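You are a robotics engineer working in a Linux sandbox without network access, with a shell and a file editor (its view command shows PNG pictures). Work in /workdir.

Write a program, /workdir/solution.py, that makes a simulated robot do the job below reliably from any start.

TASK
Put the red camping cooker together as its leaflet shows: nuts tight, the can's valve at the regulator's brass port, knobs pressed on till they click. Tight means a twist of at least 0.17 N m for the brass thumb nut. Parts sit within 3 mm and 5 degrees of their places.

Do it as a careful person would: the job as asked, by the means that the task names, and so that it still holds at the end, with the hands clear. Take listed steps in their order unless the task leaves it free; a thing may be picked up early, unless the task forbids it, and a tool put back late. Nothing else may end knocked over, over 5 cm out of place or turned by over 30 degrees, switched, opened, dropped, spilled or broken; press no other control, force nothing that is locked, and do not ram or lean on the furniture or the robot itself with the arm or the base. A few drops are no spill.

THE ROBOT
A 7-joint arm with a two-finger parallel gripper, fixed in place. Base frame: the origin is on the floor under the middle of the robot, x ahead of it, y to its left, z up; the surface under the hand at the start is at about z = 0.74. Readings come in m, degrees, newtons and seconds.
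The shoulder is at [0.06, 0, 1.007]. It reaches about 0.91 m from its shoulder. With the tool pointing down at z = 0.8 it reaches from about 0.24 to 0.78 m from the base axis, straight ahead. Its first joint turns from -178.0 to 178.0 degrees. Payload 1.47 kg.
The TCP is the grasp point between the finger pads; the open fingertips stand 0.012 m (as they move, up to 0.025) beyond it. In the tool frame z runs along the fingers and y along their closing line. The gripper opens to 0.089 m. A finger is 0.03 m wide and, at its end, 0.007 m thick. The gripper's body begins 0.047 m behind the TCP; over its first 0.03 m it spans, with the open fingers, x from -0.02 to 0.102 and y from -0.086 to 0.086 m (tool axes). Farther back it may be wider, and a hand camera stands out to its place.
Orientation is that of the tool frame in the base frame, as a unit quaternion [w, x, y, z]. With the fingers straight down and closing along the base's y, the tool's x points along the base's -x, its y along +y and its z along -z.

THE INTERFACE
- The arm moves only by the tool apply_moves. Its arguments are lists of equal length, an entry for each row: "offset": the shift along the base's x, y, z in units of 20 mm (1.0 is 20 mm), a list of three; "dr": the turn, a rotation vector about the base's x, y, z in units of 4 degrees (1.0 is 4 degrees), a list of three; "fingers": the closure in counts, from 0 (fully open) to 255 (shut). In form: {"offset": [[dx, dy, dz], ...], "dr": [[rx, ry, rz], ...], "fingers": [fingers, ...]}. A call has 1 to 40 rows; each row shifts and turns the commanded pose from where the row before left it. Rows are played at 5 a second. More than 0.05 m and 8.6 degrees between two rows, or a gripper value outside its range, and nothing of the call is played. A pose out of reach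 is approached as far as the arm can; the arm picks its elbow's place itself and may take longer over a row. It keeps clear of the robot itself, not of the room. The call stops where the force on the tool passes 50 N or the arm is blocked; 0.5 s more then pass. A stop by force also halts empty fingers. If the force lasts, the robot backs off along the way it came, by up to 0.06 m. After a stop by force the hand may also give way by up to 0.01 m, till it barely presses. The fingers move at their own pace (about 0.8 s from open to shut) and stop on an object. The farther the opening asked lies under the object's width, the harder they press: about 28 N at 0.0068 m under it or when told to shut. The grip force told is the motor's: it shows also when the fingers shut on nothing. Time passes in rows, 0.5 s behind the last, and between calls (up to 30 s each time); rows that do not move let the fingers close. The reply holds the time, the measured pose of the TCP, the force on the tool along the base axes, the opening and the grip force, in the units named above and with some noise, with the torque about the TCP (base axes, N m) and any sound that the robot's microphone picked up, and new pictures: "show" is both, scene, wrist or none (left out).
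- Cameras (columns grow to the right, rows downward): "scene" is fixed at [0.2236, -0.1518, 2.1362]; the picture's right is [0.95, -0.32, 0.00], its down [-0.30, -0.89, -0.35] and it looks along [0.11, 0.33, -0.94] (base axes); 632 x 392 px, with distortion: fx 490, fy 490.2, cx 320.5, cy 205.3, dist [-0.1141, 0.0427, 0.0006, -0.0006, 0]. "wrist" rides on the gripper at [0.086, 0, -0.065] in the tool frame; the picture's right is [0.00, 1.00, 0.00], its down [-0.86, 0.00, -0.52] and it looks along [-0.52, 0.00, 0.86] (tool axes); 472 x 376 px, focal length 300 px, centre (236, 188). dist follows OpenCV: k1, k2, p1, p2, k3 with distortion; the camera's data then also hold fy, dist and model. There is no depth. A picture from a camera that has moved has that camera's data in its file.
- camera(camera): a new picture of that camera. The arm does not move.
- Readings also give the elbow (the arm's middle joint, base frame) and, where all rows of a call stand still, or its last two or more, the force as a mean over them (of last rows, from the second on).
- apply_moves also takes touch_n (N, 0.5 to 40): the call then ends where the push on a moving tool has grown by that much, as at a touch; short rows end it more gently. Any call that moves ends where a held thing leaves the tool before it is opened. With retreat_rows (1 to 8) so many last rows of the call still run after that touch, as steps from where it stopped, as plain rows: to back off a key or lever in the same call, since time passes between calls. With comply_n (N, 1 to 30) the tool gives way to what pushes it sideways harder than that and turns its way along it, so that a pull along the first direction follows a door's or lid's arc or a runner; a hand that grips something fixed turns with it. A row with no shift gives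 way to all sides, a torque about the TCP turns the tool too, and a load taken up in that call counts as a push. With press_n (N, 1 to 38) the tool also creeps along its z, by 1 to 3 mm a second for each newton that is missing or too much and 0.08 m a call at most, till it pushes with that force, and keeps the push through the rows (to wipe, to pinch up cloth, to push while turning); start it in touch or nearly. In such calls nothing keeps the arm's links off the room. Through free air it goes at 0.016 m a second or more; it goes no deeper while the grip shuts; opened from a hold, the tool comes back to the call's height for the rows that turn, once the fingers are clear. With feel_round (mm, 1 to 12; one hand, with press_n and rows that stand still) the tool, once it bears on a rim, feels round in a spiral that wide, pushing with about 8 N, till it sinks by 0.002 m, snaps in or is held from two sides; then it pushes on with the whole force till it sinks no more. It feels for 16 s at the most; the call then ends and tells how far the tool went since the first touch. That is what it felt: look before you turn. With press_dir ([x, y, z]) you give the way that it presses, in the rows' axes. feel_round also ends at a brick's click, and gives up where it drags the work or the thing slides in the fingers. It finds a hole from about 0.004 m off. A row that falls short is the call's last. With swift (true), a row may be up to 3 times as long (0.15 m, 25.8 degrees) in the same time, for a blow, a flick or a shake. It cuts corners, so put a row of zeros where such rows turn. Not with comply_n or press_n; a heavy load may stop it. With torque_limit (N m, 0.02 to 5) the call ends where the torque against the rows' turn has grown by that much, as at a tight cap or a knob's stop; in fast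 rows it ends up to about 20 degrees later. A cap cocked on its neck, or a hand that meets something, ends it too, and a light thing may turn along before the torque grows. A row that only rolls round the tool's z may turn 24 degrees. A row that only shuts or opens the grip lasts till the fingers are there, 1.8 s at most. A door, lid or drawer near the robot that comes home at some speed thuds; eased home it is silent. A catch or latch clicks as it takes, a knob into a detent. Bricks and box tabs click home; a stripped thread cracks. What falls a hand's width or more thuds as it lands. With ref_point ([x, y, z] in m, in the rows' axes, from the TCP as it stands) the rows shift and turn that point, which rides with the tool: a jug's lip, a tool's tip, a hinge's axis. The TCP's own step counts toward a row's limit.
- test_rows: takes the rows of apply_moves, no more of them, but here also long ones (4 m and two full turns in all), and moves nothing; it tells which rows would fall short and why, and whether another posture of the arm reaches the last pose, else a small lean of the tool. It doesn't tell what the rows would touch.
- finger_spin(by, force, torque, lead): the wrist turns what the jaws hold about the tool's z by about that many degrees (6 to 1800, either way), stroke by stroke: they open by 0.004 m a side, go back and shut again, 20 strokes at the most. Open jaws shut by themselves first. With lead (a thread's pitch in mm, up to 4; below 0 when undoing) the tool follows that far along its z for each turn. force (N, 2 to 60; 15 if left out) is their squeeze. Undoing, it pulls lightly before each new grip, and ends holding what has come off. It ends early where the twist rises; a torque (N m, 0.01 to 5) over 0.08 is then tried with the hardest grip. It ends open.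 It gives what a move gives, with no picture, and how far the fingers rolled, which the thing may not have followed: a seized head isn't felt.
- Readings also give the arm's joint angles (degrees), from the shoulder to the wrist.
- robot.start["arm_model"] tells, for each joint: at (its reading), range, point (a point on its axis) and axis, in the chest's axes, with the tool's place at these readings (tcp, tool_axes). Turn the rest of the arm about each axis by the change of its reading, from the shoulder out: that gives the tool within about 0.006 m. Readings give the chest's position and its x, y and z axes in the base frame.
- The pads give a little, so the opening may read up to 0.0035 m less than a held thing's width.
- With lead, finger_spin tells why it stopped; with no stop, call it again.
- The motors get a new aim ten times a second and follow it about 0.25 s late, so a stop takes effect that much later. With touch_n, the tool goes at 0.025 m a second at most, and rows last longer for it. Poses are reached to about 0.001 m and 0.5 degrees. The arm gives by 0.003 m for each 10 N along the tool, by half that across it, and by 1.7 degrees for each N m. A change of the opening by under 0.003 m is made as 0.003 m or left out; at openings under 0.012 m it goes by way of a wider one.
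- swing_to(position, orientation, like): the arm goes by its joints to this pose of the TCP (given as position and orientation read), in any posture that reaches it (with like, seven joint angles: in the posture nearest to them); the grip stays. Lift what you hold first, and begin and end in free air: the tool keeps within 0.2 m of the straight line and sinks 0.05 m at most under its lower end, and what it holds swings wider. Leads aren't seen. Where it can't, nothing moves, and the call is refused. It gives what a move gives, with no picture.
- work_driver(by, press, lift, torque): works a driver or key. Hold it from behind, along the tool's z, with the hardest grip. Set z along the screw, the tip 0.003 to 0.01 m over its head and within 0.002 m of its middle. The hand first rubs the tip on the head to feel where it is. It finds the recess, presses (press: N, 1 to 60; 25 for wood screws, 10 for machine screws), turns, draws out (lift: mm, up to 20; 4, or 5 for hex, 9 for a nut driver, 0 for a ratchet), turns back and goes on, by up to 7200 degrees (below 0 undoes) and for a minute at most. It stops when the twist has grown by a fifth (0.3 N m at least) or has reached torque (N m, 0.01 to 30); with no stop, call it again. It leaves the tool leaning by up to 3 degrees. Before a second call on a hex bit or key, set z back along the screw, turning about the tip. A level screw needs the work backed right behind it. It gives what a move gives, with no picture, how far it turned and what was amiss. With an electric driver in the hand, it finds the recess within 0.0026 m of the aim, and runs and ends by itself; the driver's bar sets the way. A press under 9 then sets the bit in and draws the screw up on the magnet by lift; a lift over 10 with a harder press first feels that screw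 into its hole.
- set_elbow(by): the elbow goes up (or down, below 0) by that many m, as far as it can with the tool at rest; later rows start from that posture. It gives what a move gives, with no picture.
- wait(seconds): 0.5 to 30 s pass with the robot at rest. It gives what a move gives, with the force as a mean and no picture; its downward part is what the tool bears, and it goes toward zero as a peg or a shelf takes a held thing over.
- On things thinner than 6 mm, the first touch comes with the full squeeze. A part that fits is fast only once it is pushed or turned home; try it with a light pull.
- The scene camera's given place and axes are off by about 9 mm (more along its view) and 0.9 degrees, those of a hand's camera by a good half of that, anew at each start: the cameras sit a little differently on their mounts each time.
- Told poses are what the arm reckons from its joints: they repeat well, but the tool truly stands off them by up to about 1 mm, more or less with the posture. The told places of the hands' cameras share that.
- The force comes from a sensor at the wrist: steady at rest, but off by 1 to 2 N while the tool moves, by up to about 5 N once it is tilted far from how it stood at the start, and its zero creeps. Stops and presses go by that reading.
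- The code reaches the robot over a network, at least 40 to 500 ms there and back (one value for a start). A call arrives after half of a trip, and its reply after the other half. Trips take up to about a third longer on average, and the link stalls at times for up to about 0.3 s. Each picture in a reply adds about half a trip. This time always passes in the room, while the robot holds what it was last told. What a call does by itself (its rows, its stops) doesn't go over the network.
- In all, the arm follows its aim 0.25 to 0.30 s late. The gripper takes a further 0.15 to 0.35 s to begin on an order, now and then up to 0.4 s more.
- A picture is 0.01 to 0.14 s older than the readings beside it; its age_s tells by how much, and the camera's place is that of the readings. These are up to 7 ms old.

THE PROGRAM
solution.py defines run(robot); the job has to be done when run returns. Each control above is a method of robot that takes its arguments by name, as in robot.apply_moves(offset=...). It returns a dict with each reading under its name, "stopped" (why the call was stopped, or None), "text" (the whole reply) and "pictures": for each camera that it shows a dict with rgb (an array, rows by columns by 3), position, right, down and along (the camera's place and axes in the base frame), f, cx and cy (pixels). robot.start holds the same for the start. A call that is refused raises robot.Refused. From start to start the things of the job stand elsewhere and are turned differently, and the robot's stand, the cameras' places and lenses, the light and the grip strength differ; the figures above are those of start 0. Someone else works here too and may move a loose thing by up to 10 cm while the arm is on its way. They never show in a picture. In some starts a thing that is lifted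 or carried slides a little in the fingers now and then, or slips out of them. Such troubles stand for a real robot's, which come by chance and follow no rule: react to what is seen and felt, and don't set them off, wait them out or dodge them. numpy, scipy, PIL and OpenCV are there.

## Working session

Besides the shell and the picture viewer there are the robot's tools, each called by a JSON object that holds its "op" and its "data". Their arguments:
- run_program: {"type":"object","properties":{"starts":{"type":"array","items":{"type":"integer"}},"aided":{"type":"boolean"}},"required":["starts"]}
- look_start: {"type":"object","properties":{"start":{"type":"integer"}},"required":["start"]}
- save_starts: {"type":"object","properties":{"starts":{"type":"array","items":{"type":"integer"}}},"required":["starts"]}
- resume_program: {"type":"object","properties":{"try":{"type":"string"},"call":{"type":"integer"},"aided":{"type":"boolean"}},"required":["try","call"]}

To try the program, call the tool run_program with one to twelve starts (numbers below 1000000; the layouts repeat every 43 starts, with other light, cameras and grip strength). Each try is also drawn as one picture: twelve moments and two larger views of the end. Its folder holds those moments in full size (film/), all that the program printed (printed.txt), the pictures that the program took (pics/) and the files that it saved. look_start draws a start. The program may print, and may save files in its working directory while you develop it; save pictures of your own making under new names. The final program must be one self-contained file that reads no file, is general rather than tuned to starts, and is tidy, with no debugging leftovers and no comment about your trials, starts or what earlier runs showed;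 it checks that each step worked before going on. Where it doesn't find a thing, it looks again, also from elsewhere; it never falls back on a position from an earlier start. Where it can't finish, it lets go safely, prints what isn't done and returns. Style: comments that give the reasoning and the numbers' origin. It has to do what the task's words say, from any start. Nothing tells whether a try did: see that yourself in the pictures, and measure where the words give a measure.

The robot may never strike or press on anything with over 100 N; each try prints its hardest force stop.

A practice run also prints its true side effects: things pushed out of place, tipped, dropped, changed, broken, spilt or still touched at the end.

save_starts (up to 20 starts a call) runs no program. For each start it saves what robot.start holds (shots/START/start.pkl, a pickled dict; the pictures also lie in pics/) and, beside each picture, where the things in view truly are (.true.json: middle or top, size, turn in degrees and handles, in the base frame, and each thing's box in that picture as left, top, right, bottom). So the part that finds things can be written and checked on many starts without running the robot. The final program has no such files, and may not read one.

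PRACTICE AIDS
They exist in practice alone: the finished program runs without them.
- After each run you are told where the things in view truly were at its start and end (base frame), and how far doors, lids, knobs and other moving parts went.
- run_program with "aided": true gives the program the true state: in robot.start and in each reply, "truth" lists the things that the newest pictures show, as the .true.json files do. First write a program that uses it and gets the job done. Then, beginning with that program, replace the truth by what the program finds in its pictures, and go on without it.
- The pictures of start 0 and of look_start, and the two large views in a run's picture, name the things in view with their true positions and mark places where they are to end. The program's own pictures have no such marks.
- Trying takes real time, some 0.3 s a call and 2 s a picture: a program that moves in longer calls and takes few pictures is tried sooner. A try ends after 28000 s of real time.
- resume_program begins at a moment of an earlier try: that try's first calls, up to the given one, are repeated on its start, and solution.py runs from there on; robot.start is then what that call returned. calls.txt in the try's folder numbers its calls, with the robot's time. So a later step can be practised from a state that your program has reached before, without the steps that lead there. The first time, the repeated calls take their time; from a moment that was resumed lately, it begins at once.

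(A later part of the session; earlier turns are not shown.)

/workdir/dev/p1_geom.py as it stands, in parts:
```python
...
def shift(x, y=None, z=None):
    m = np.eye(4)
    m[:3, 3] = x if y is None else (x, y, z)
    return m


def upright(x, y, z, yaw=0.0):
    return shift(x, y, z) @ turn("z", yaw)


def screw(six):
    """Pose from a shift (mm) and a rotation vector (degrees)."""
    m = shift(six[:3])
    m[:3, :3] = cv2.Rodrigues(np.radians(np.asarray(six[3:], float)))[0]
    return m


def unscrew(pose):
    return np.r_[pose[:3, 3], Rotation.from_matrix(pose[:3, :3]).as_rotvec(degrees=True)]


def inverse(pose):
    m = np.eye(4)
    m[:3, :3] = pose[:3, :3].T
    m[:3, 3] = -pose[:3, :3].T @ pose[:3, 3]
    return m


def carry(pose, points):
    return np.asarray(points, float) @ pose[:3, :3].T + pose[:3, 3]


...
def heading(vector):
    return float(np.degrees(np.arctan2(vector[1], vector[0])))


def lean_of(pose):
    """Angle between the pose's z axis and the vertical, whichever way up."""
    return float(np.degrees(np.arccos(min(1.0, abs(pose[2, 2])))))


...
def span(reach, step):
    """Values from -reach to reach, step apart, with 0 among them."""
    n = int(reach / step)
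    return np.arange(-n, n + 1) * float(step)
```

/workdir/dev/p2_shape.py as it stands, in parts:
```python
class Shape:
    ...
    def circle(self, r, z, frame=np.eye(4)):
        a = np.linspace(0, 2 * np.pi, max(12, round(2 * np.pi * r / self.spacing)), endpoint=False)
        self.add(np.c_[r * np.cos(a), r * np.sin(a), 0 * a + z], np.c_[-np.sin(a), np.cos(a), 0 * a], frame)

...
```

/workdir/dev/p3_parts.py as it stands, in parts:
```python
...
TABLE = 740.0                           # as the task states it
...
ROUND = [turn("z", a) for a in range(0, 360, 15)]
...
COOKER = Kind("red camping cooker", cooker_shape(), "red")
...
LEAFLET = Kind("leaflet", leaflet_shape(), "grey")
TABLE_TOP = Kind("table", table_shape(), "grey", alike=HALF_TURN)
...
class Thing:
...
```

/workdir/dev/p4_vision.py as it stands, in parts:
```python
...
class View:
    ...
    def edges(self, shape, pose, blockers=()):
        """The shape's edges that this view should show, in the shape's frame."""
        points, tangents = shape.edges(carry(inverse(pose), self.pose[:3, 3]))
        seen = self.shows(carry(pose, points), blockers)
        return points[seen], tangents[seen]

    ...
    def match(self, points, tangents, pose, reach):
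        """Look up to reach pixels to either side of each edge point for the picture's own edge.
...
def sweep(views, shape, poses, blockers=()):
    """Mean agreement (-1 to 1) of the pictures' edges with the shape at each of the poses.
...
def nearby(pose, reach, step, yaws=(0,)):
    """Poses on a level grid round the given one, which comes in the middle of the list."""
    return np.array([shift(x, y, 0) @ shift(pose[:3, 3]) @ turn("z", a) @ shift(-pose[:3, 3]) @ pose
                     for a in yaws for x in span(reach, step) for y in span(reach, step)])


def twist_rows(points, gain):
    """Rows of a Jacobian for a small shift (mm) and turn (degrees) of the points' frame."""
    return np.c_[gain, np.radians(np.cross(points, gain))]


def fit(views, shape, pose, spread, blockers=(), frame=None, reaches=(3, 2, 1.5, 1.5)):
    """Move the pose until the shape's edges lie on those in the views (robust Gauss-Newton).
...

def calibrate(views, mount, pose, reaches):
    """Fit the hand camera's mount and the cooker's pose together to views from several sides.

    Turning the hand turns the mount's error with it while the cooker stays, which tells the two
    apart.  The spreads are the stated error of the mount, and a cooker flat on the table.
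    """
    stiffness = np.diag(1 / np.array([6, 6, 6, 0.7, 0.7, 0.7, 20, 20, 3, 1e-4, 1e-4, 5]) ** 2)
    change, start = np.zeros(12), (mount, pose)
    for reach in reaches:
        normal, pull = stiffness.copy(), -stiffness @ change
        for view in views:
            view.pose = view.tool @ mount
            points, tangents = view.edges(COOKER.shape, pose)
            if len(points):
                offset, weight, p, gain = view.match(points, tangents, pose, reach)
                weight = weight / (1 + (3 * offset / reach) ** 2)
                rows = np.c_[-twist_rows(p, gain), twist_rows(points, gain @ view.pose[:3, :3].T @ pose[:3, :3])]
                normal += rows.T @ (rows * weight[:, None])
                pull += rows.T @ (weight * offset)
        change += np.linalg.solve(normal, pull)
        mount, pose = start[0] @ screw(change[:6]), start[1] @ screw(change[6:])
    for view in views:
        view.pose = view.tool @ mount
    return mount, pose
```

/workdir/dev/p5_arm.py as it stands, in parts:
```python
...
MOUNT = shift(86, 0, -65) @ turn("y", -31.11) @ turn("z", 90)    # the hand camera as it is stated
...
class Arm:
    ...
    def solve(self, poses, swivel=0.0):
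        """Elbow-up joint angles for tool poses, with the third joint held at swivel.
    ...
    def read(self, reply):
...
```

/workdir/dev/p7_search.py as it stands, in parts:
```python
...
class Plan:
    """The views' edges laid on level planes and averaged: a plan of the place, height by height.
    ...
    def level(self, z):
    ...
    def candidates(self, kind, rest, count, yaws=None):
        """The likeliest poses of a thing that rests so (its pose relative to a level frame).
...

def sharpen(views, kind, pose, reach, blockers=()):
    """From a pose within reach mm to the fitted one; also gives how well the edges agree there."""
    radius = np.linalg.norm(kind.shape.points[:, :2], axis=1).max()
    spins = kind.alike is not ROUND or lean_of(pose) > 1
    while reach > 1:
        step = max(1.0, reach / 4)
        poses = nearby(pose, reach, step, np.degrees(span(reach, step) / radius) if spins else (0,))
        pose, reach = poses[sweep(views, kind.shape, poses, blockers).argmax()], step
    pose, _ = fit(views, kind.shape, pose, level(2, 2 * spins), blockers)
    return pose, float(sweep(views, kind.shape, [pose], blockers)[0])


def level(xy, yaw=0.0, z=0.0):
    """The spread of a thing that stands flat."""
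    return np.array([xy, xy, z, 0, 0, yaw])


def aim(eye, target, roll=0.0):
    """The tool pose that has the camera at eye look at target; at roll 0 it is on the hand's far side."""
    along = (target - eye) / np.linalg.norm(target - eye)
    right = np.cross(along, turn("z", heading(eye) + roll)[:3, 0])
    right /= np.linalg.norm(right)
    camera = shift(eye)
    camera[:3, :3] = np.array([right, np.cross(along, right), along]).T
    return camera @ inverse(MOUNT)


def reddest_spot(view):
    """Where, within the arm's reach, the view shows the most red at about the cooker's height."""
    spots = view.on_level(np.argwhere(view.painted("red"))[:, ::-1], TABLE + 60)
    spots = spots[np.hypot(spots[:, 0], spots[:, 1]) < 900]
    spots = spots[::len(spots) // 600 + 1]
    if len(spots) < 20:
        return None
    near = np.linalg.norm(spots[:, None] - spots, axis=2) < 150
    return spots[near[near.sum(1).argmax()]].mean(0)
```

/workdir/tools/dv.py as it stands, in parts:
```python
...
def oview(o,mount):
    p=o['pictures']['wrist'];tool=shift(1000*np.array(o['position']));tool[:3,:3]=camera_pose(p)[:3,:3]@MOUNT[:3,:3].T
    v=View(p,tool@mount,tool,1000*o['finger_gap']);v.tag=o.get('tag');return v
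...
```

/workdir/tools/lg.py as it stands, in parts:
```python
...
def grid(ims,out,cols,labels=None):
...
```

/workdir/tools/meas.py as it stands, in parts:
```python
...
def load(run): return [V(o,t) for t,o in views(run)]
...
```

```bash
cd /workdir && cat dev/p8_job.py dev/x_dev.py dev/x_a1.py dev/x_a3.py dev/x_a4.py tools/dv.py tools/showlog.py
```

```text
# ---------------------------------------------------------------- the job

class Job:
    def __init__(self, robot):
        self.robot = robot
        self.arm = Arm(robot)
        self.room = Room(self.arm)
        self.held, self.grip = None, None       # the thing in the hand, and its pose in the tool frame

    def travel(self, goal, swivel=0):
        load = None
        if self.held:
            skin = carry(self.grip, self.held.kind.shape.skin)
            load = np.array([skin.min(0), skin.max(0)])
        for choice in sorted(SWIVELS, key=lambda s: abs(s - swivel)):
            try:
                for joints in self.room.route(goal, choice, self.held, load):
                    self.arm.swing(joints)
                break
            except NoWay as why:
                note("noway", why, choice, self.arm.joints.round())
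        else:
            raise NoWay("the arm found no way to a pose")
        if self.arm.move(goal, still=1):
            raise Trouble("the hand met something on its way")

    def gaze(self, target, offset, roll=0.0):
        """A view of the target from this offset, or from nearer the base if that is out of reach."""
        eye = target + offset
        inward = -np.r_[eye[:2], 0] / np.linalg.norm(eye[:2])
        for pull in (0, 50, -50, 100, -100, 150, 220, 300):
            goal = aim(eye + pull * inward, target, roll)
            if self.arm.solve([goal])[1][0] > 3:
                try:
                    self.travel(goal)
                    return [self.arm.look()]
                except NoWay:
                    continue
        return []

    def find_cooker(self):
        """Look where the scene camera shows red, and failing that all along the front."""
        arm, picture = self.arm, self.robot.start["pictures"]["scene"]
        guesses = [reddest_spot(View(picture, camera_pose(picture)))]
        guesses += [carry(turn("z", a), (520, 0, TABLE + DECK)) for a in (0, 40, -25, 70)]
        for guess in (g for g in guesses if g is not None):
            # The hand may start close to a wall, so it turns away from there before it unfolds.
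            arm.swing(folded(heading(guess), arm.joints[6]))
            for _ in range(2):
                eye = carry(turn("z", heading(guess)), (450, 0, TABLE + 480))
                views = self.gaze(guess, eye - guess)
                plan = Plan(views, upright(*guess[:2], TABLE), 350, 350)
                poses, cell = plan.candidates(COOKER, np.eye(4), 4)
                pose, score = max((sharpen(views, COOKER, p, 1.5 * cell) for p in poses), key=lambda f: f[1])
                note("cooker", unscrew(pose), score, tint(views, COOKER, pose))
                if score > 0.62 and tint(views, COOKER, pose) > 0.2:
                    return Thing(COOKER, pose)
                guess = reddest_spot(views[0]) if views else None
                if guess is None:
                    break
        raise Trouble("the cooker was not found")

    def calibrate_camera(self):
        middle = carry(self.cooker.pose, (0, 0, DECK))
        views = []
        for roll, slant in ((0, 0), (90, 0), (90, 31), (0, 31), (-90, 31), (-90, 0)):
            offset = turn("z", heading(middle) + roll) @ turn("y", slant) @ (0, 0, 320, 0)
            views += self.gaze(middle, offset[:3], roll)
        self.arm.mount, self.cooker.pose = calibrate(views, MOUNT, self.cooker.pose, (12, 9, 6, 4, 3, 2, 1.5, 1.5))
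        note("mount", unscrew(inverse(MOUNT) @ self.arm.mount), unscrew(self.cooker.pose), len(views))
        return views

    def overview(self, height=420):
        """Views of the whole table.  The hand stays near the cooker, away from any wall."""
        frame = upright(*self.cooker.pose[:2, 3], TABLE, heading(self.cooker.pose[:3, 3]))
        views = []
        for ahead, left in ((-1, -1), (1, -1), (1, 0), (1, 1), (-1, 1), (-1, 0)):
            target = carry(frame, (-20 + 130 * ahead, 290 * left, 0))
            views += self.gaze(target, carry(frame, (-40 + 80 * ahead, 220 * left, height)) - target)
        return views

    def refit(self, thing, views, reach, z=0.3):
        """Fit a thing that stands within reach mm of where it was; gives the share of edges found."""
        if self.held:
            self.held.pose = views[-1].tool @ self.grip
        kind, blockers = thing.kind, self.room.blockers(thing)
        swing = 0 if kind.alike is ROUND else min(reach, 6)
        poses = nearby(thing.pose, reach, 1.0, span(swing, 2))
        start = poses[sweep(views, kind.shape, poses, blockers).argmax()]
        pose, found = fit(views, kind.shape, start, level(2, min(swing, 2), z), blockers)
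        note("refit", thing, pose, found, views, blockers)
        thing.pose = pose
        return found

    def feel_grip(self, view, spread):
        """Fit the held thing in the hand."""
        shape = self.held.kind.shape
        frame = view.tool @ shift(0, 0, tip_depth(self.arm.gap) - 8)
        pose, found = fit([view], shape, view.tool @ self.grip, np.array(spread), frame=frame)
        self.held.pose = view.tool @ self.grip
        note("held", self.held, pose, found, [view], ())
        self.grip = inverse(view.tool) @ pose
        return found

    def take(self, thing, pick):
        arm, kind = self.arm, thing.kind
        arm.fingers(wide(kind))
        self.travel(raised(thing.pose @ pick.hand, HOVER), pick.swivel)
        above = arm.look()
        self.refit(thing, [above], 8)
        for height in (HOVER - 12, 6, 0):
            if arm.move(raised(thing.pose @ pick.hand, height), step=5, still=1, touch_n=6):
                raise Trouble("the fingers met something on the way down")
            note("miss", arm.tool[:3, 3] - raised(thing.pose @ pick.hand, height)[:3, 3], unscrew(inverse(arm.tool) @ thing.pose @ pick.hand)[3:])
        self.refit(thing, [above, arm.look()], 2, z=1.0)
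        arm.fingers(max(0, kind.width - 9))
        self.held, self.grip = thing, inverse(arm.tool) @ thing.pose
        self.feel_grip(arm.look(), (0.3, 0.7, 0.1, 0.01, 0.01, 2))
        arm.move(raised(arm.tool, HOVER))

    def over(self, host, seat, put):
        """Bring the held thing just over its seat (given in the host's frame); gives the tool's goal."""
        arm, kind = self.arm, self.held.kind
        same = min(kind.alike, key=lambda s: np.abs(s @ inverse(self.grip) - put.hand)[:3, :3].sum())
        self.travel(raised(host.pose @ seat @ same @ inverse(self.grip), kind.entry + 25), put.swivel)
        view = arm.look()
        self.feel_grip(view, (0.3, 0.3, 0.3, 0.01, 0.01, 0.1))
        self.refit(host, [view], 2)
        goal = host.pose @ seat @ same @ inverse(self.grip)
        for height in (12, 4):
            arm.move(raised(goal, kind.entry + height), step=8, still=1)
            note("miss", arm.tool[:3, 3] - raised(goal, kind.entry + height)[:3, 3], unscrew(inverse(arm.tool) @ goal)[3:])
        return goal

    def lower(self, goal, force=6):
        arm = self.arm
        arm.move(raised(goal, -2), step=1.2, touch_n=force)
        note("lowered", arm.tool[:3, 3] - goal[:3, 3], arm.force, (arm.reply["stopped"] or "")[:18])
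        return arm.tool[2, 3] - goal[2, 3]

    def release(self):
        arm, thing = self.arm, self.held
        thing.pose, thing.mounted = arm.tool @ self.grip, True
        arm.fingers(loose(thing.kind))
        self.held = None
        arm.move(raised(arm.tool, HOVER), still=1)
        self.refit(thing, [arm.look()], 3)


# ---- development only
import pickle, time
np.set_printoptions(precision=2, suppress=True, linewidth=170)
LOG = []
JOB = []
def note(what, *a):
    if what in ("refit", "held"):
        thing, pose, found, views, blockers = a
        d = np.r_[pose[:3, 3] - thing.pose[:3, 3], unscrew(pose @ inverse(thing.pose))[3:]]
        print(f"  [{len(LOG)}] t={JOB[0].arm.reply['t']:.0f} {what} {thing.kind.name} d={d} found={found:.2f} at {pose[:3,3]} gap={JOB[0].arm.gap:.1f}")
        v = views[-1]
        LOG.append(dict(what=what, name=thing.kind.name, before=thing.pose.copy(), pose=pose.copy(), found=found, rgb=v.image.clip(0,255).astype('u1'), cam=v.pose, tool=v.tool, gap=v.gap,
                        things=[(t.kind.name, t.pose.copy()) for t in JOB[0].room.things if t is not thing]))
    else:
        print("  ", what, *a)
def save_log():
    pickle.dump(LOG, open("log.pkl", "wb"))
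KINDS = {k.name: k for k in (COOKER, BURNER, DRIP_PLATE, NUT, FLAME_RING, BURNER_TOP, GUARD, PAN_ARM, REGULATOR, CAN, COVER, ORANGE, BLUE, BLACK, LEAFLET, RACK)}
def setup45(robot):
    job = Job(robot); JOB.append(job); room = job.room
    T = {}
    for c in ('scene', 'wrist'):
        for t in json.load(open(f'/workdir/shots/45/pics/000_{c}.true.json'))['things']: T[t['name'], tuple(t['centre'])] = t
    for t in T.values():
        k = KINDS[t['name']]; p = upright(1000*t['centre'][0], 1000*t['centre'][1], TABLE + k.stand, t['yaw'])
        if k is PAN_ARM: p = p @ shift(15.5, 0, 0)
        if k is REGULATOR: p = p @ shift(0, -2, 0)
        room.things.append(Thing(k, p))
    for k, xy in ((ORANGE, (365, -423)), (BLUE, (384, -471))):
        if not any(t.kind is k for t in room.things): room.things.append(Thing(k, upright(*xy, TABLE)))
    room.things.append(Thing(LEAFLET, upright(700, 4, TABLE, -97.4)))
    room.walls = np.array([[0, 1, 0, 560.], [-1, 0, 0, 960.]])
    job.cooker = next(t for t in room.things if t.kind is COOKER)
    job.arm.mount = MOUNT @ screw(np.array([4.1, -1.36, 3.03, -0.16, 0.01, 0.09]))
    job.cooker.pose = upright(514.62, -80.13, 739.57, -91.53)
    return job
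import json
def mount(job, kind, host, seat, leans=LEANS, release=True):
    thing = next(t for t in job.room.things if t.kind is kind and not t.mounted)
    t0 = time.time(); pick, put = job.room.grips(thing, host.pose @ seat, leans)
    print(kind.name, 'lean', round(lean_of(pick.hand)), 'cost', round(pick.cost,1), round(put.cost,1), pick.swivel, put.swivel, f'{time.time()-t0:.1f}s')
    job.take(thing, pick)
    goal = job.over(host, seat, put)
    job.lower(goal); job.goal = goal
    if release: job.release()
    return thing
def extra(job):
    r = job.arm.reply
    print('   ', job.arm.tool[:3,3] - job.goal[:3,3], job.arm.force, r['wrist_torque'], {k: r[k] for k in r if k not in ('text','t','position','orientation','wrist_force','mean force','wrist_torque','joint angles','elbow','chest position','chest axes','pictures','truth')})
def run(robot):
    job = setup45(robot); c = job.cooker; arm = job.arm
    try:
        burner = mount(job, BURNER, c, shift(*JET, 30))
        plate = mount(job, DRIP_PLATE, c, shift(*JET, DECK))
        for sx in (-1, 1):
            nut = mount(job, NUT, c, shift(JET[0] + sx * STUD_X, JET[1], DECK + PLATE), (0,), False)
            for i in range(3):
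                arm.read(robot.finger_spin(by=1800, force=15, torque=0.22, lead=1.0)); extra(job)
                if arm.reply['fingers rolled'] < 1700: break
            nut.pose = c.pose @ shift(JET[0] + sx * STUD_X, JET[1], DECK + PLATE); nut.mounted = True; job.held = None
            arm.opening = 36; arm.move(raised(arm.tool, HOVER), still=1); job.refit(nut, [arm.look()], 2, z=2)
        flame = mount(job, FLAME_RING, burner, shift(0, 0, 47.3))
        mount(job, BURNER_TOP, flame, shift(0, 0, 12.2))
        mount(job, GUARD, plate, shift(0, 0, PLATE))
        for a in DIAGONALS:
            mount(job, PAN_ARM, plate, turn('z', a) @ shift(SOCKET_R, 0, PLATE))
        mount(job, REGULATOR, c, shift(BAY_X, POCKET_Y, BAY_FLOOR))
        CAN.tips = (0, 6, CAN_R - 4)
        mount(job, CAN, c, shift(BAY_X, 35.5, 19))
        mount(job, COVER, c, shift(BAY_X, 21, DECK - 8))
        for k in KNOBS:
            mount(job, k, c, shift(STEM_X[k.name], STEM_Y, DECK), release=False)
            for f in (12, 20, 30):
                job.lower(raised(job.goal, -2), f); extra(job)
            job.release()
    finally:
        save_log()
def run(robot):
    job = Job(robot); JOB.append(job); rec = []; n = 0
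    look = job.arm.look
    def spy():
        r = robot.camera(camera='wrist'); p = r['pictures']['wrist']
        rec.append(dict(pictures=r['pictures'], position=job.arm.reply['position'], finger_gap=job.arm.reply['finger_gap'], truth=r.get('truth')))
        return oview(rec[-1], job.arm.mount)
    def oview(o,mount):
        p=o['pictures']['wrist'];tool=shift(1000*np.array(o['position']));tool[:3,:3]=camera_pose(p)[:3,:3]@MOUNT[:3,:3].T
        return View(p,tool@mount,tool,1000*o['finger_gap'])
    job.arm.look = spy
    try:
        job.cooker = job.find_cooker(); job.room.things.append(job.cooker)
        job.calibrate_camera(); n = len(rec)
        job.overview()
    finally:
        pickle.dump(dict(rec=rec, n=n, mount=job.arm.mount, cooker=job.cooker.pose, scene=robot.start['pictures']['scene']), open('survey.pkl', 'wb'))
def run(robot):
    arm = Arm(robot); q0 = arm.joints.copy(); print(q0, arm.tool[:3,3])
    def t(q):
        q = np.array(q, float); a = arm.joints.copy()
        try: arm.swing(q); print('ok ', a.round(), q.round(), (arm.joints - q).round(1))
        except Trouble as e: print('REF', a.round(), q.round(), arm.forward(q[None])[0][0][:3,3].round())
    for d in (52, 45, 30, 10, 30, 45, 52, 60, 0): t(q0 + [d,0,0,0,0,0,0])
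    for q in ([0,0,0,100,0,80,0],[60,0,0,100,0,80,0],[0,0,0,100,0,80,160],[0,0,0,100,0,80,-160],[-20,-20,0,130,0,20,0],[30,-30,0,130,40,10,90],[30,-10,0,100,-60,40,-90],[0,0,0,100,0,80,0]): t(q)
import sys,pickle,time,glob,json;sys.path.insert(0,'/workdir/tools')
from lg import grid,zoom
import os
for _f in sorted(glob.glob('/workdir/dev/p?_*.py')): exec(compile(open(_f).read(),_f,'exec'))
class FakeRobot:
    def __init__(s,n): s.start=pickle.load(open(f'/workdir/shots/{n}/start.pkl','rb'))
def oview(o,mount):
    p=o['pictures']['wrist'];tool=shift(1000*np.array(o['position']));tool[:3,:3]=camera_pose(p)[:3,:3]@MOUNT[:3,:3].T
    v=View(p,tool@mount,tool,1000*o['finger_gap']);v.tag=o.get('tag');return v
def over(v,items,size=None,blockers=()):
    "items: (shape,pose[,colour]); size: crop around first item to this many px"
    box=[0,0,v.image.shape[1],v.image.shape[0]];s=1
    if size:
        uv=v.project(carry(items[0][1],items[0][0].points));c=(uv.min(0)+uv.max(0))/2;h=(uv.max(0)-uv.min(0)).max()/2*1.15+10;s=size/(2*h);box=[c[0]-h,c[1]-h,c[0]+h,c[1]+h]
    M=np.array([[s,0,-box[0]*s],[0,s,-box[1]*s]],float)
    im=cv2.warpAffine(v.image,M,(int((box[2]-box[0])*s),int((box[3]-box[1])*s)),flags=cv2.INTER_CUBIC).clip(0,255).astype('u1')
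    for it in items:
        P,_=v.edges(it[0],it[1],blockers)
        for u in (v.project(carry(it[1],P))-box[:2])*s:
            cv2.circle(im,(int(u[0]*16),int(u[1]*16)),12,it[2] if len(it)>2 else (0,255,255),-1,cv2.LINE_AA,4)
    return im
np.set_printoptions(precision=2,suppress=True,linewidth=160)
"showlog RUN i,j,.. [size] [cols]: overlays of logged fits -> v/a.png"
exec(open('/workdir/tools/dv.py').read());exec(open('/workdir/dev/x_dev.py').read())
def logview(e):
    v=View(dict(rgb=e['rgb'],f=299.5,cx=236.,cy=188.),e['cam'],e['tool'],e['gap']);v.image=e['rgb'].astype('f');v.field=edge_field(v.image)[0];return v
def loadlog(r): return pickle.load(open(glob.glob(f'/workdir/runs/{int(r):03d}_*')[0]+'/log.pkl','rb'))
if __name__=='__main__':
    L=loadlog(sys.argv[1]);ids=[]
    for t in sys.argv[2].split(','): ids+=list(range(int(t.split('-')[0]),int(t.split('-')[-1])+1))
    size=int(sys.argv[3]) if len(sys.argv)>3 else 300
    ims=[over(logview(L[i]),[(KINDS[L[i]['name']].shape,L[i]['pose'])],size or None,[(KINDS[n].shape,p) for n,p in L[i]['things']] if L[i]['what']!='held' else ()) for i in ids]
    grid(ims,'/workdir/v/a.png',int(sys.argv[4]) if len(sys.argv)>4 else 5,[f"{i} {L[i]['what']} {L[i]['found']:.2f}" for i in ids])
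```

View /workdir/start0/pics/000_scene.png

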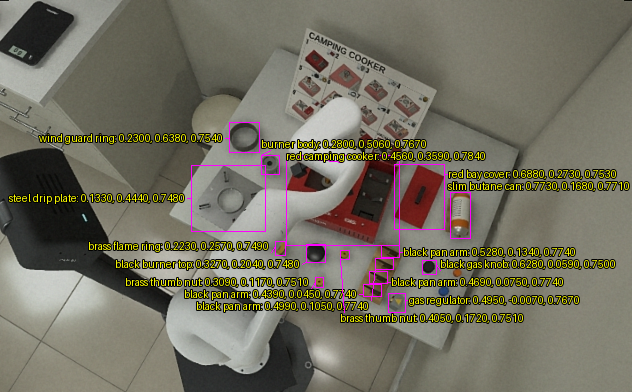

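```bash
cd /workdir && cat tools/lg.py && cat > tools/sv.py <<'EOF'
exec(open('/workdir/tools/dv.py').read())
SURV={int(p.split('start')[1].split('/')[0]):p for p in sorted(glob.glob('/workdir/runs/01[57]_start*/survey.pkl'))}
def survey(n):
    d=pickle.load(open(SURV[n],'rb'));return d
def truths(n,d=None):
    T={}
    for c in ('scene','wrist'):
        for t in json.load(open(f'/workdir/shots/{n}/pics/000_{c}.true.json'))['things']: T[t['name'],tuple(np.round(t['centre'],2))]=t
    for o in (d['rec'] if d else []):
        tr=o['truth']
        if isinstance(tr,dict): tr=tr.get('things',[])
        for t in tr or []:
            if not any(k[0]==t['name'] and np.linalg.norm(np.array(v['centre'])-t['centre'])<.005 for k,v in T.items()): T[t['name'],tuple(np.round(t['centre'],2))]=t
    return list(T.values())
EOF
cat > /tmp/a.py <<'EOF'
exec(open('/workdir/tools/sv.py').read())
print(SURV.keys())
d=survey(15);print(len(d['rec']),d['n']);print(str(d['rec'][-1]['truth'])[:600])
for t in truths(15,d): print(t['name'],t['centre'],t['yaw'])
V=[oview(o,d['mount']) for o in d['rec']]
grid([v.image.clip(0,255).astype('u1') for v in V[1:]],'/workdir/v/a.png',4,[str(i) for i in range(1,len(V))])
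EOF
python3 /tmp/a.py
```

```text
import pickle,cv2,numpy as np
def views(run):
    L=pickle.load(open(f'{run}/log.pkl','rb')); return [(o.get('tag',''),o) for o in L if 'wrist' in o.get('pictures',{})]
def grid(ims,out,cols,labels=None):
    h=max(i.shape[0] for i in ims);w=max(i.shape[1] for i in ims)
    rows=(len(ims)+cols-1)//cols
    S=np.zeros((rows*h,cols*w,3),np.uint8)
    for k,i in enumerate(ims):
        i=np.ascontiguousarray(i)
        if labels: cv2.putText(i,str(labels[k]),(3,14),0,0.5,(0,0,255),1)
        S[k//cols*h:k//cols*h+i.shape[0],k%cols*w:k%cols*w+i.shape[1]]=i
    cv2.imwrite(out,S[:,:,::-1])
def zoom(im,s,box=None):
    if box: im=im[box[1]:box[3],box[0]:box[2]]
    return cv2.resize(im,None,fx=s,fy=s,interpolation=cv2.INTER_CUBIC)
dict_keys([1, 31, 7, 15, 20, 35, 39, 41, 6, 9])
13 7
[{'name': 'red camping cooker', 'centre': [0.499, -0.175, 0.784], 'size': [0.29, 0.236, 0.089], 'yaw': -91.0, 'tilt': 0, 'foot_top_z': [0.74, 0.829]}, {'name': 'burner body', 'centre': [0.567, 0.035, 0.767], 'size': [0.054, 0.054, 0.054], 'yaw': 107.0, 'tilt': 0, 'foot_top_z': [0.74, 0.794]}, {'name': 'brass flame ring', 'centre': [0.316, -0.049, 0.749], 'size': [0.052, 0.052, 0.019], 'yaw': 7.0, 'tilt': 0, 'foot_top_z': [0.74, 0.759]}, {'name': 'black burner top', 'centre': [0.299, -0.151, 0.748], 'size': [0.056, 0.056, 0.017], 'yaw': -109.0, 'tilt': 0, 'foot_top_z': [0.74, 0.757]}, {'name': 
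red camping cooker [0.499, -0.175, 0.784] -91.0
burner body [0.567, 0.035, 0.767] 107.0
brass flame ring [0.316, -0.049, 0.749] 7.0
black burner top [0.299, -0.151, 0.748] -109.0
steel drip plate [0.391, 0.126, 0.748] -76.0
wind guard ring [0.594, 0.186, 0.754] -17.0
black pan arm [0.315, -0.402, 0.774] -86.0
black pan arm [0.356, -0.399, 0.774] -86.0
black pan arm [0.398, -0.396, 0.774] -86.0
black pan arm [0.44, -0.394, 0.774] -86.0
gas regulator [0.314, -0.505, 0.767] -75.0
slim butane can [0.62, -0.549, 0.771] -80.0
red bay cover [0.588, -0.401, 0.753] -92.0
brass thumb nut [0.316, -0.221, 0.751] -50.0
brass thumb nut [0.312, -0.321, 0.751] 46.0
black gas knob [0.493, -0.506, 0.75] -101.0
orange spark button [0.341, -0.268, 0.748] -91.0
```

View /workdir/v/a.png

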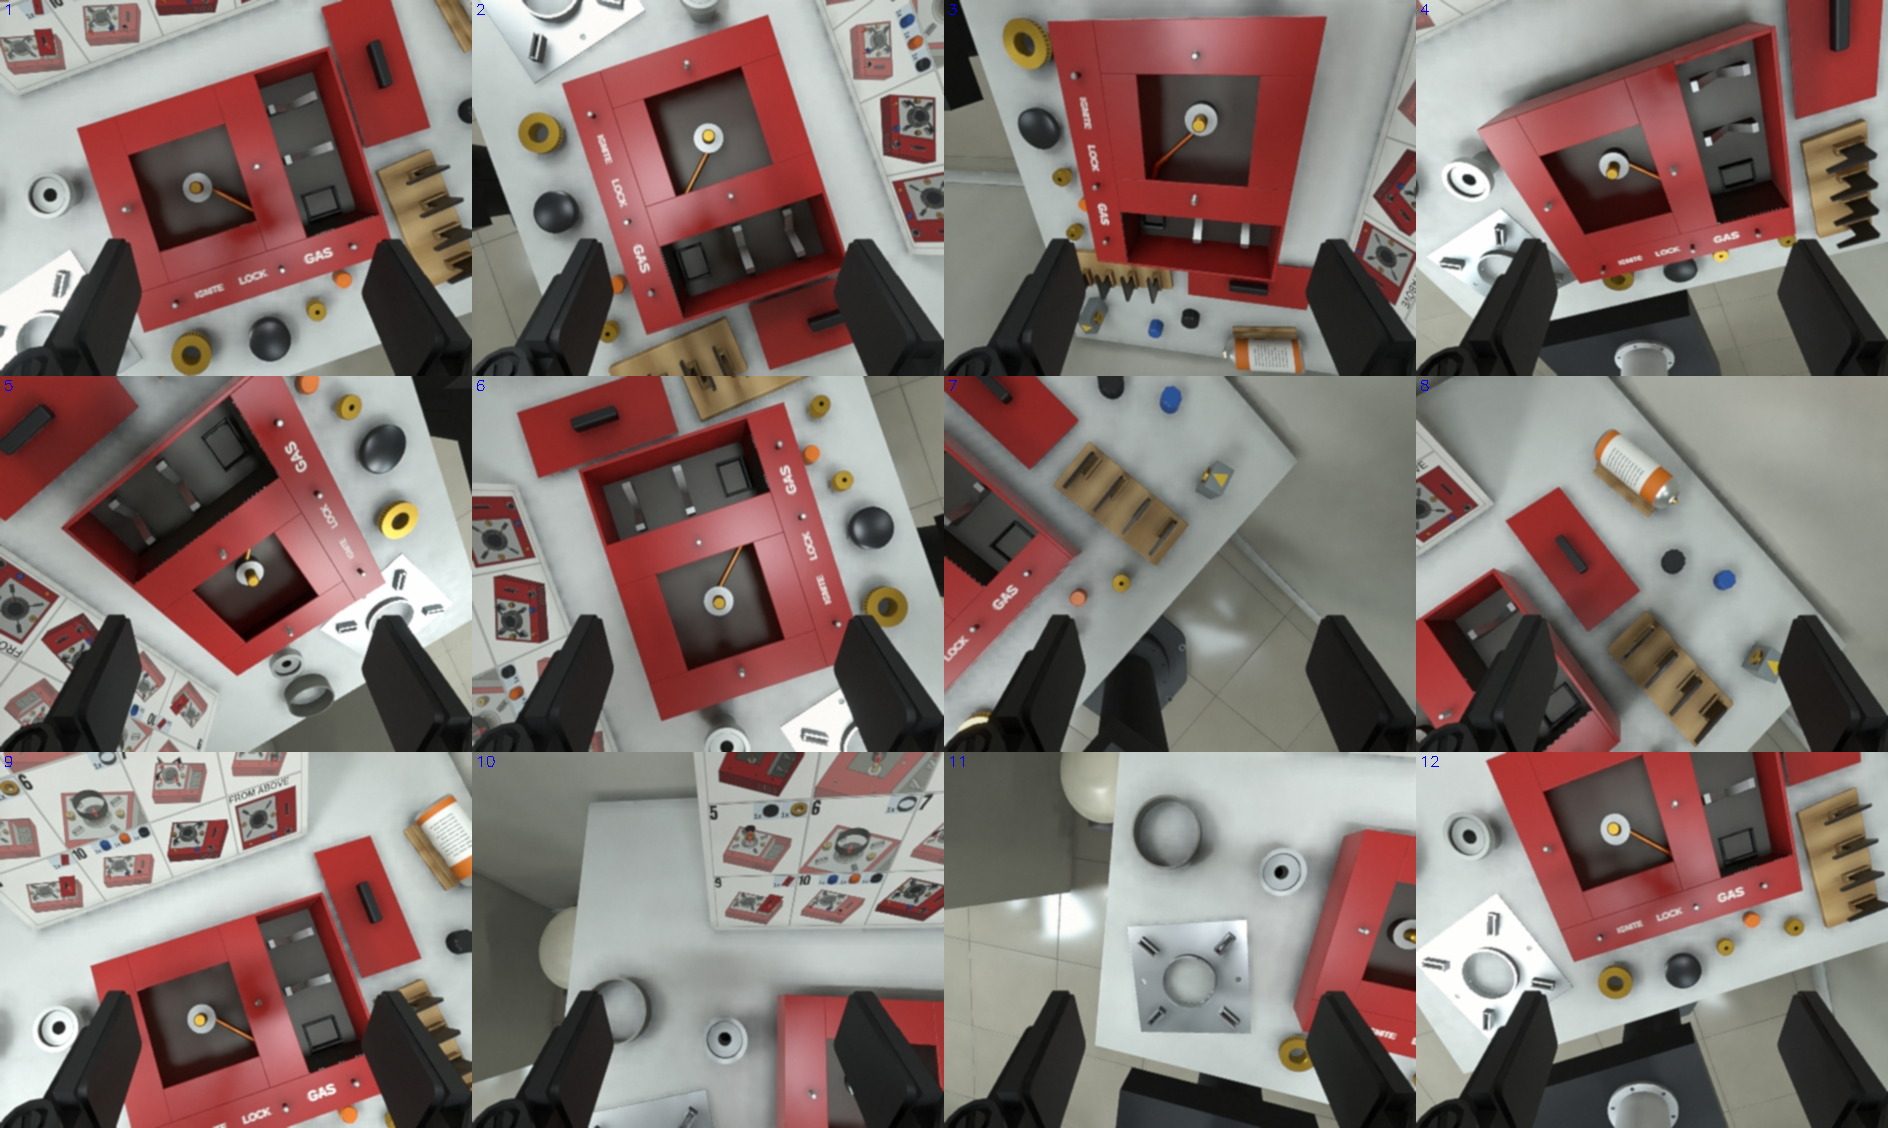

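```bash
cd /workdir && python3 - <<'EOF'
import re
s=open('dev/p4_vision.py').read()
i=s.index('def calibrate(')
s=s[:i]+'''def level(xy, yaw=0.0, z=0.0):
    """The spread of a thing that stands flat."""
    return np.array([xy, xy, z, 0, 0, yaw])


def sharpen(views, kind, pose, reach, blockers=()):
    """From a pose within reach mm to the fitted one; also gives how well the edges agree there."""
    radius = np.linalg.norm(kind.shape.points[:, :2], axis=1).max()
    spins = kind.alike is not ROUND or lean_of(pose) > 1
    while reach > 1:
        step = max(1.0, reach / 4)
        poses = nearby(pose, reach, step, np.degrees(span(reach, step) / radius) if spins else (0,))
        pose, reach = poses[sweep(views, kind.shape, poses, blockers).argmax()], step
    pose, _ = fit(views, kind.shape, pose, level(2, 2 * spins), blockers)
    return pose, float(sweep(views, kind.shape, [pose], blockers)[0])


def calibrate(views, mount, pose):
    """Fit the hand camera's mount and the cooker's pose together to views from several sides.

    Turning the hand turns the mount's error with it while the cooker stays, which tells the two
    apart.  The first rounds go by where each view alone sees the cooker, up to 25 mm off; the
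    others by the edges themselves.  Also gives the share of the edges that were found.
    """
    sighted = []
    for view in views:
        poses = nearby(pose, 26, 2, (-1.5, 0, 1.5))
        own = poses[sweep([view], COOKER.shape, poses).argmax()]
        own, _ = fit([view], COOKER.shape, own, np.array([3, 3, 8, 1, 1, 1]), reaches=(5, 4, 3, 2, 1.5))
        sighted.append(inverse(view.pose) @ own)
    # The spreads are the stated error of the mount, and those of a cooker flat on the table.
    stiffness = np.diag(1 / np.array([6, 6, 6, 0.7, 0.7, 0.7, 20, 20, 3, 1e-4, 1e-4, 5]) ** 2)
    change, start = np.zeros(12), (mount, pose)
    for stage, reach in enumerate((40, 15, 6, 4, 3, 2, 1.5, 1.5)):
        normal, pull, found = stiffness.copy(), -stiffness @ change, []
        for view, own in zip(views, sighted):
            points, tangents = view.edges(COOKER.shape, pose)
            if len(points):
                offset, weight, p, gain = view.match(points, tangents, pose, reach)
                if stage < 3:
                    offset, weight = (gain * (carry(own, points) - p)).sum(1), np.ones(len(p))
                found.extend((weight > 0.25) & (np.abs(offset) < 0.9))
                weight = weight / (1 + (3 * offset / reach) ** 2)
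                rows = np.c_[-twist_rows(p, gain), twist_rows(points, gain @ view.pose[:3, :3].T @ pose[:3, :3])]
                normal += rows.T @ (rows * weight[:, None])
                pull += rows.T @ (weight * offset)
        change += np.linalg.solve(normal, pull)
        mount, pose = start[0] @ screw(change[:6]), start[1] @ screw(change[6:])
        for view in views:
            view.pose = view.tool @ mount
    return mount, pose, float(np.mean(found))
'''
open('dev/p4_vision.py','w').write(s)
s=open('dev/p7_search.py').read()
i=s.index('def sharpen(');j=s.index('def aim(')
open('dev/p7_search.py','w').write(s[:i]+s[j:])
EOF
cat > /tmp/a.py <<'EOF'
exec(open('/workdir/tools/sv.py').read())
CAL={}
for n in sorted(SURV):
    d=survey(n);T=truths(n,d);c=[t for t in T if t['name']==COOKER.name][0]
    V=[oview(o,MOUNT) for o in d['rec']];v0=V[d['n']-7];cal=V[d['n']-6:d['n']]
    p,sc=sharpen([v0],COOKER,d['cooker'],20)
    t0=time.time();m,p2,f=calibrate(cal,MOUNT,p)
    print(n,unscrew(inverse(MOUNT)@m),unscrew(p2)[[0,1,2,5]]-[*(1000*np.array(c['centre'][:2])),740,c['yaw']],round(f,2),round(time.time()-t0,1))
    CAL[n]=(m,p2)
pickle.dump(CAL,open('/workdir/dev/cal.pkl','wb'))
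EOF
python3 /tmp/a.py
```

```text
1 [-2.87  0.41  3.45  0.37  0.24  0.08] [ 0.23 -0.03 -0.91 -0.56] 0.94 1.1
6 [-1.86 -0.6   1.8  -0.03 -0.39  0.2 ] [-0.16 -0.69 -0.73  0.32] 0.96 1.0
7 [ 2.91  0.02  7.64 -0.18 -0.07  0.46] [-1.15  1.23 -0.58 -0.35] 0.93 1.0
9 [ 0.65 -5.24 -3.49 -0.17  0.48 -0.11] [-0.52  1.17 -0.55  0.46] 0.95 1.0
15 [-5.44  2.6  -6.2  -0.8  -0.12  0.39] [-0.26  0.6  -0.86 -1.02] 0.96 1.0
20 [-2.48  0.26  3.11  0.09  0.54  0.19] [ 0.13  0.23 -0.41 -0.18] 0.95 1.0
31 [-1.12  1.24  0.49  0.36  0.43  0.73] [-0.22 -0.18 -0.61  0.04] 0.94 1.0
35 [ 3.02  0.81 -6.69 -0.1   0.01  0.54] [-0.11  0.   -0.66 -0.37] 0.96 1.0
39 [-2.83  1.14 -2.08  0.46 -0.15 -0.67] [ 1.11 -0.73 -1.58  0.38] 0.94 0.9
41 [ 6.39  1.01 -7.36 -0.2  -0.    0.35] [-0.19 -0.12 -0.8  -0.1 ] 0.95 1.1
```

```bash
cd /workdir && cat >> tools/sv.py <<'EOF'
CAL=pickle.load(open('/workdir/dev/cal.pkl','rb'))
def sviews(n):
    d=survey(n);m,p=CAL[n];V=[oview(o,m) for o in d['rec']]
    return d,V[d['n']-6:],Thing(COOKER,p)
def ortho(views,frame,hx,hy,z=0,cell=2.):
    tot=0;cnt=1e-6
    pl=Plan(views,frame,hx,hy)
    for view,mask in zip(views,pl.masks):
        to_camera=(inverse(view.pose)@pl.corner@shift(0,0,z))[:3,[0,1,3]];lens=np.array([[view.f,0,view.centre[0]],[0,view.f,view.centre[1]],[0,0,1]])
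        w=dict(M=lens@to_camera*(cell,cell,1),dsize=(int(2*hx/cell),int(2*hy/cell)),flags=cv2.INTER_LINEAR|cv2.WARP_INVERSE_MAP)
        s=cv2.warpPerspective(mask,**w)[...,None].astype('f');tot=tot+s*cv2.warpPerspective(view.image,**w);cnt=cnt+s
    return (tot/cnt).clip(0,255).astype('u1'),pl.corner
EOF
cat > /tmp/a.py <<'EOF'
exec(open('/workdir/tools/sv.py').read())
ims=[]
for n in sorted(SURV):
    d,V,c=sviews(n);t0=time.time()
    fr=upright(*c.pose[:2,3],TABLE,heading(c.pose[:3,3])-90)
    plan=Plan(V,fr,720,620,[c])
    poses,cell=plan.candidates(TABLE_TOP,np.eye(4),3,range(0,180,2))
    R=[sharpen(V,TABLE_TOP,p,1.5*cell,[(COOKER.shape,c.pose)]) for p in poses];tp,ts=max(R,key=lambda f:f[1]);t1=time.time()
    poses,cell2=plan.candidates(LEAFLET,np.eye(4),3)
    R2=[sharpen(V,LEAFLET,p,1.5*cell2,[(COOKER.shape,c.pose)]) for p in poses];lp,ls=max(R2,key=lambda f:f[1])
    print(n,'table',unscrew(tp)[[0,1,5]],np.array([r[1] for r in R]),'leaf',unscrew(lp)[[0,1,5]],np.array([r[1] for r in R2]),cell,cell2,round(t1-t0,1),round(time.time()-t1,1))
    im,corner=ortho(V,fr,720,620,cell=3.)
    for sh,p,col in((TABLE_TOP.shape,tp,(0,255,255)),(LEAFLET.shape,lp,(255,0,255))):
        for q in carry(inverse(corner)@p,sh.points)/3: cv2.circle(im,(int(q[0]),int(q[1])),1,col,-1)
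    ims.append(im[::-1])
grid(ims,'/workdir/v/a.png',4,sorted(SURV))
EOF
python3 /tmp/a.py
```

```text
1 table [470.74 428.22 -45.16] [0.64 0.43 0.3 ] leaf [758.51  98.74  44.36] [0.89 0.84 0.88] 22.5 10.5 1.6 2.0
6 table [612.52 428.51 -44.99] [0.76 0.59 0.4 ] leaf [846.53  19.24  45.12] [0.41 0.46 0.32] 22.5 10.5 1.5 2.1
7 table [575.31 323.6  -45.02] [0.82 0.55 0.45] leaf [941.77  66.41  44.64] [0.41 0.65 0.82] 22.5 10.5 1.5 1.9
9 table [612.24 358.93 -44.98] [0.51 0.69 0.32] leaf [877.16 -24.23  45.03] [0.7  0.54 0.48] 22.5 10.5 1.5 2.1
15 table [ 585.64 -178.97  -90.27] [0.76 0.45 0.54] leaf [ 475.41 -631.23   -4.03] [0.69 0.43 0.63] 22.5 10.5 1.6 1.6
20 table [586.22 -79.4  -90.06] [0.71 0.47 0.35] leaf [ 595.3  -532.74    0.88] [0.59 0.45 0.68] 22.5 10.5 1.3 1.7
31 table [585.32  70.4   89.91] [0.84 0.51 0.39] leaf [ 475.14 -375.09   -0.14] [0.36 0.55 0.56] 22.5 10.5 1.4 1.9
35 table [540.63 499.73 -45.16] [0.75 0.44 0.57] leaf [834.54 165.13  44.79] [0.92 0.83 0.92] 22.5 10.5 1.5 2.1
39 table [437.1  464.68 135.11] [0.84 0.46 0.47] leaf [761.17 149.85  48.06] [0.63 0.38 0.67] 22.5 10.5 1.5 2.1
41 table [541.15 428.9  -44.89] [0.8  0.57 0.37] leaf [824.5   64.22  45.31] [0.48 0.68 0.67] 22.5 10.5 1.5 2.0
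```

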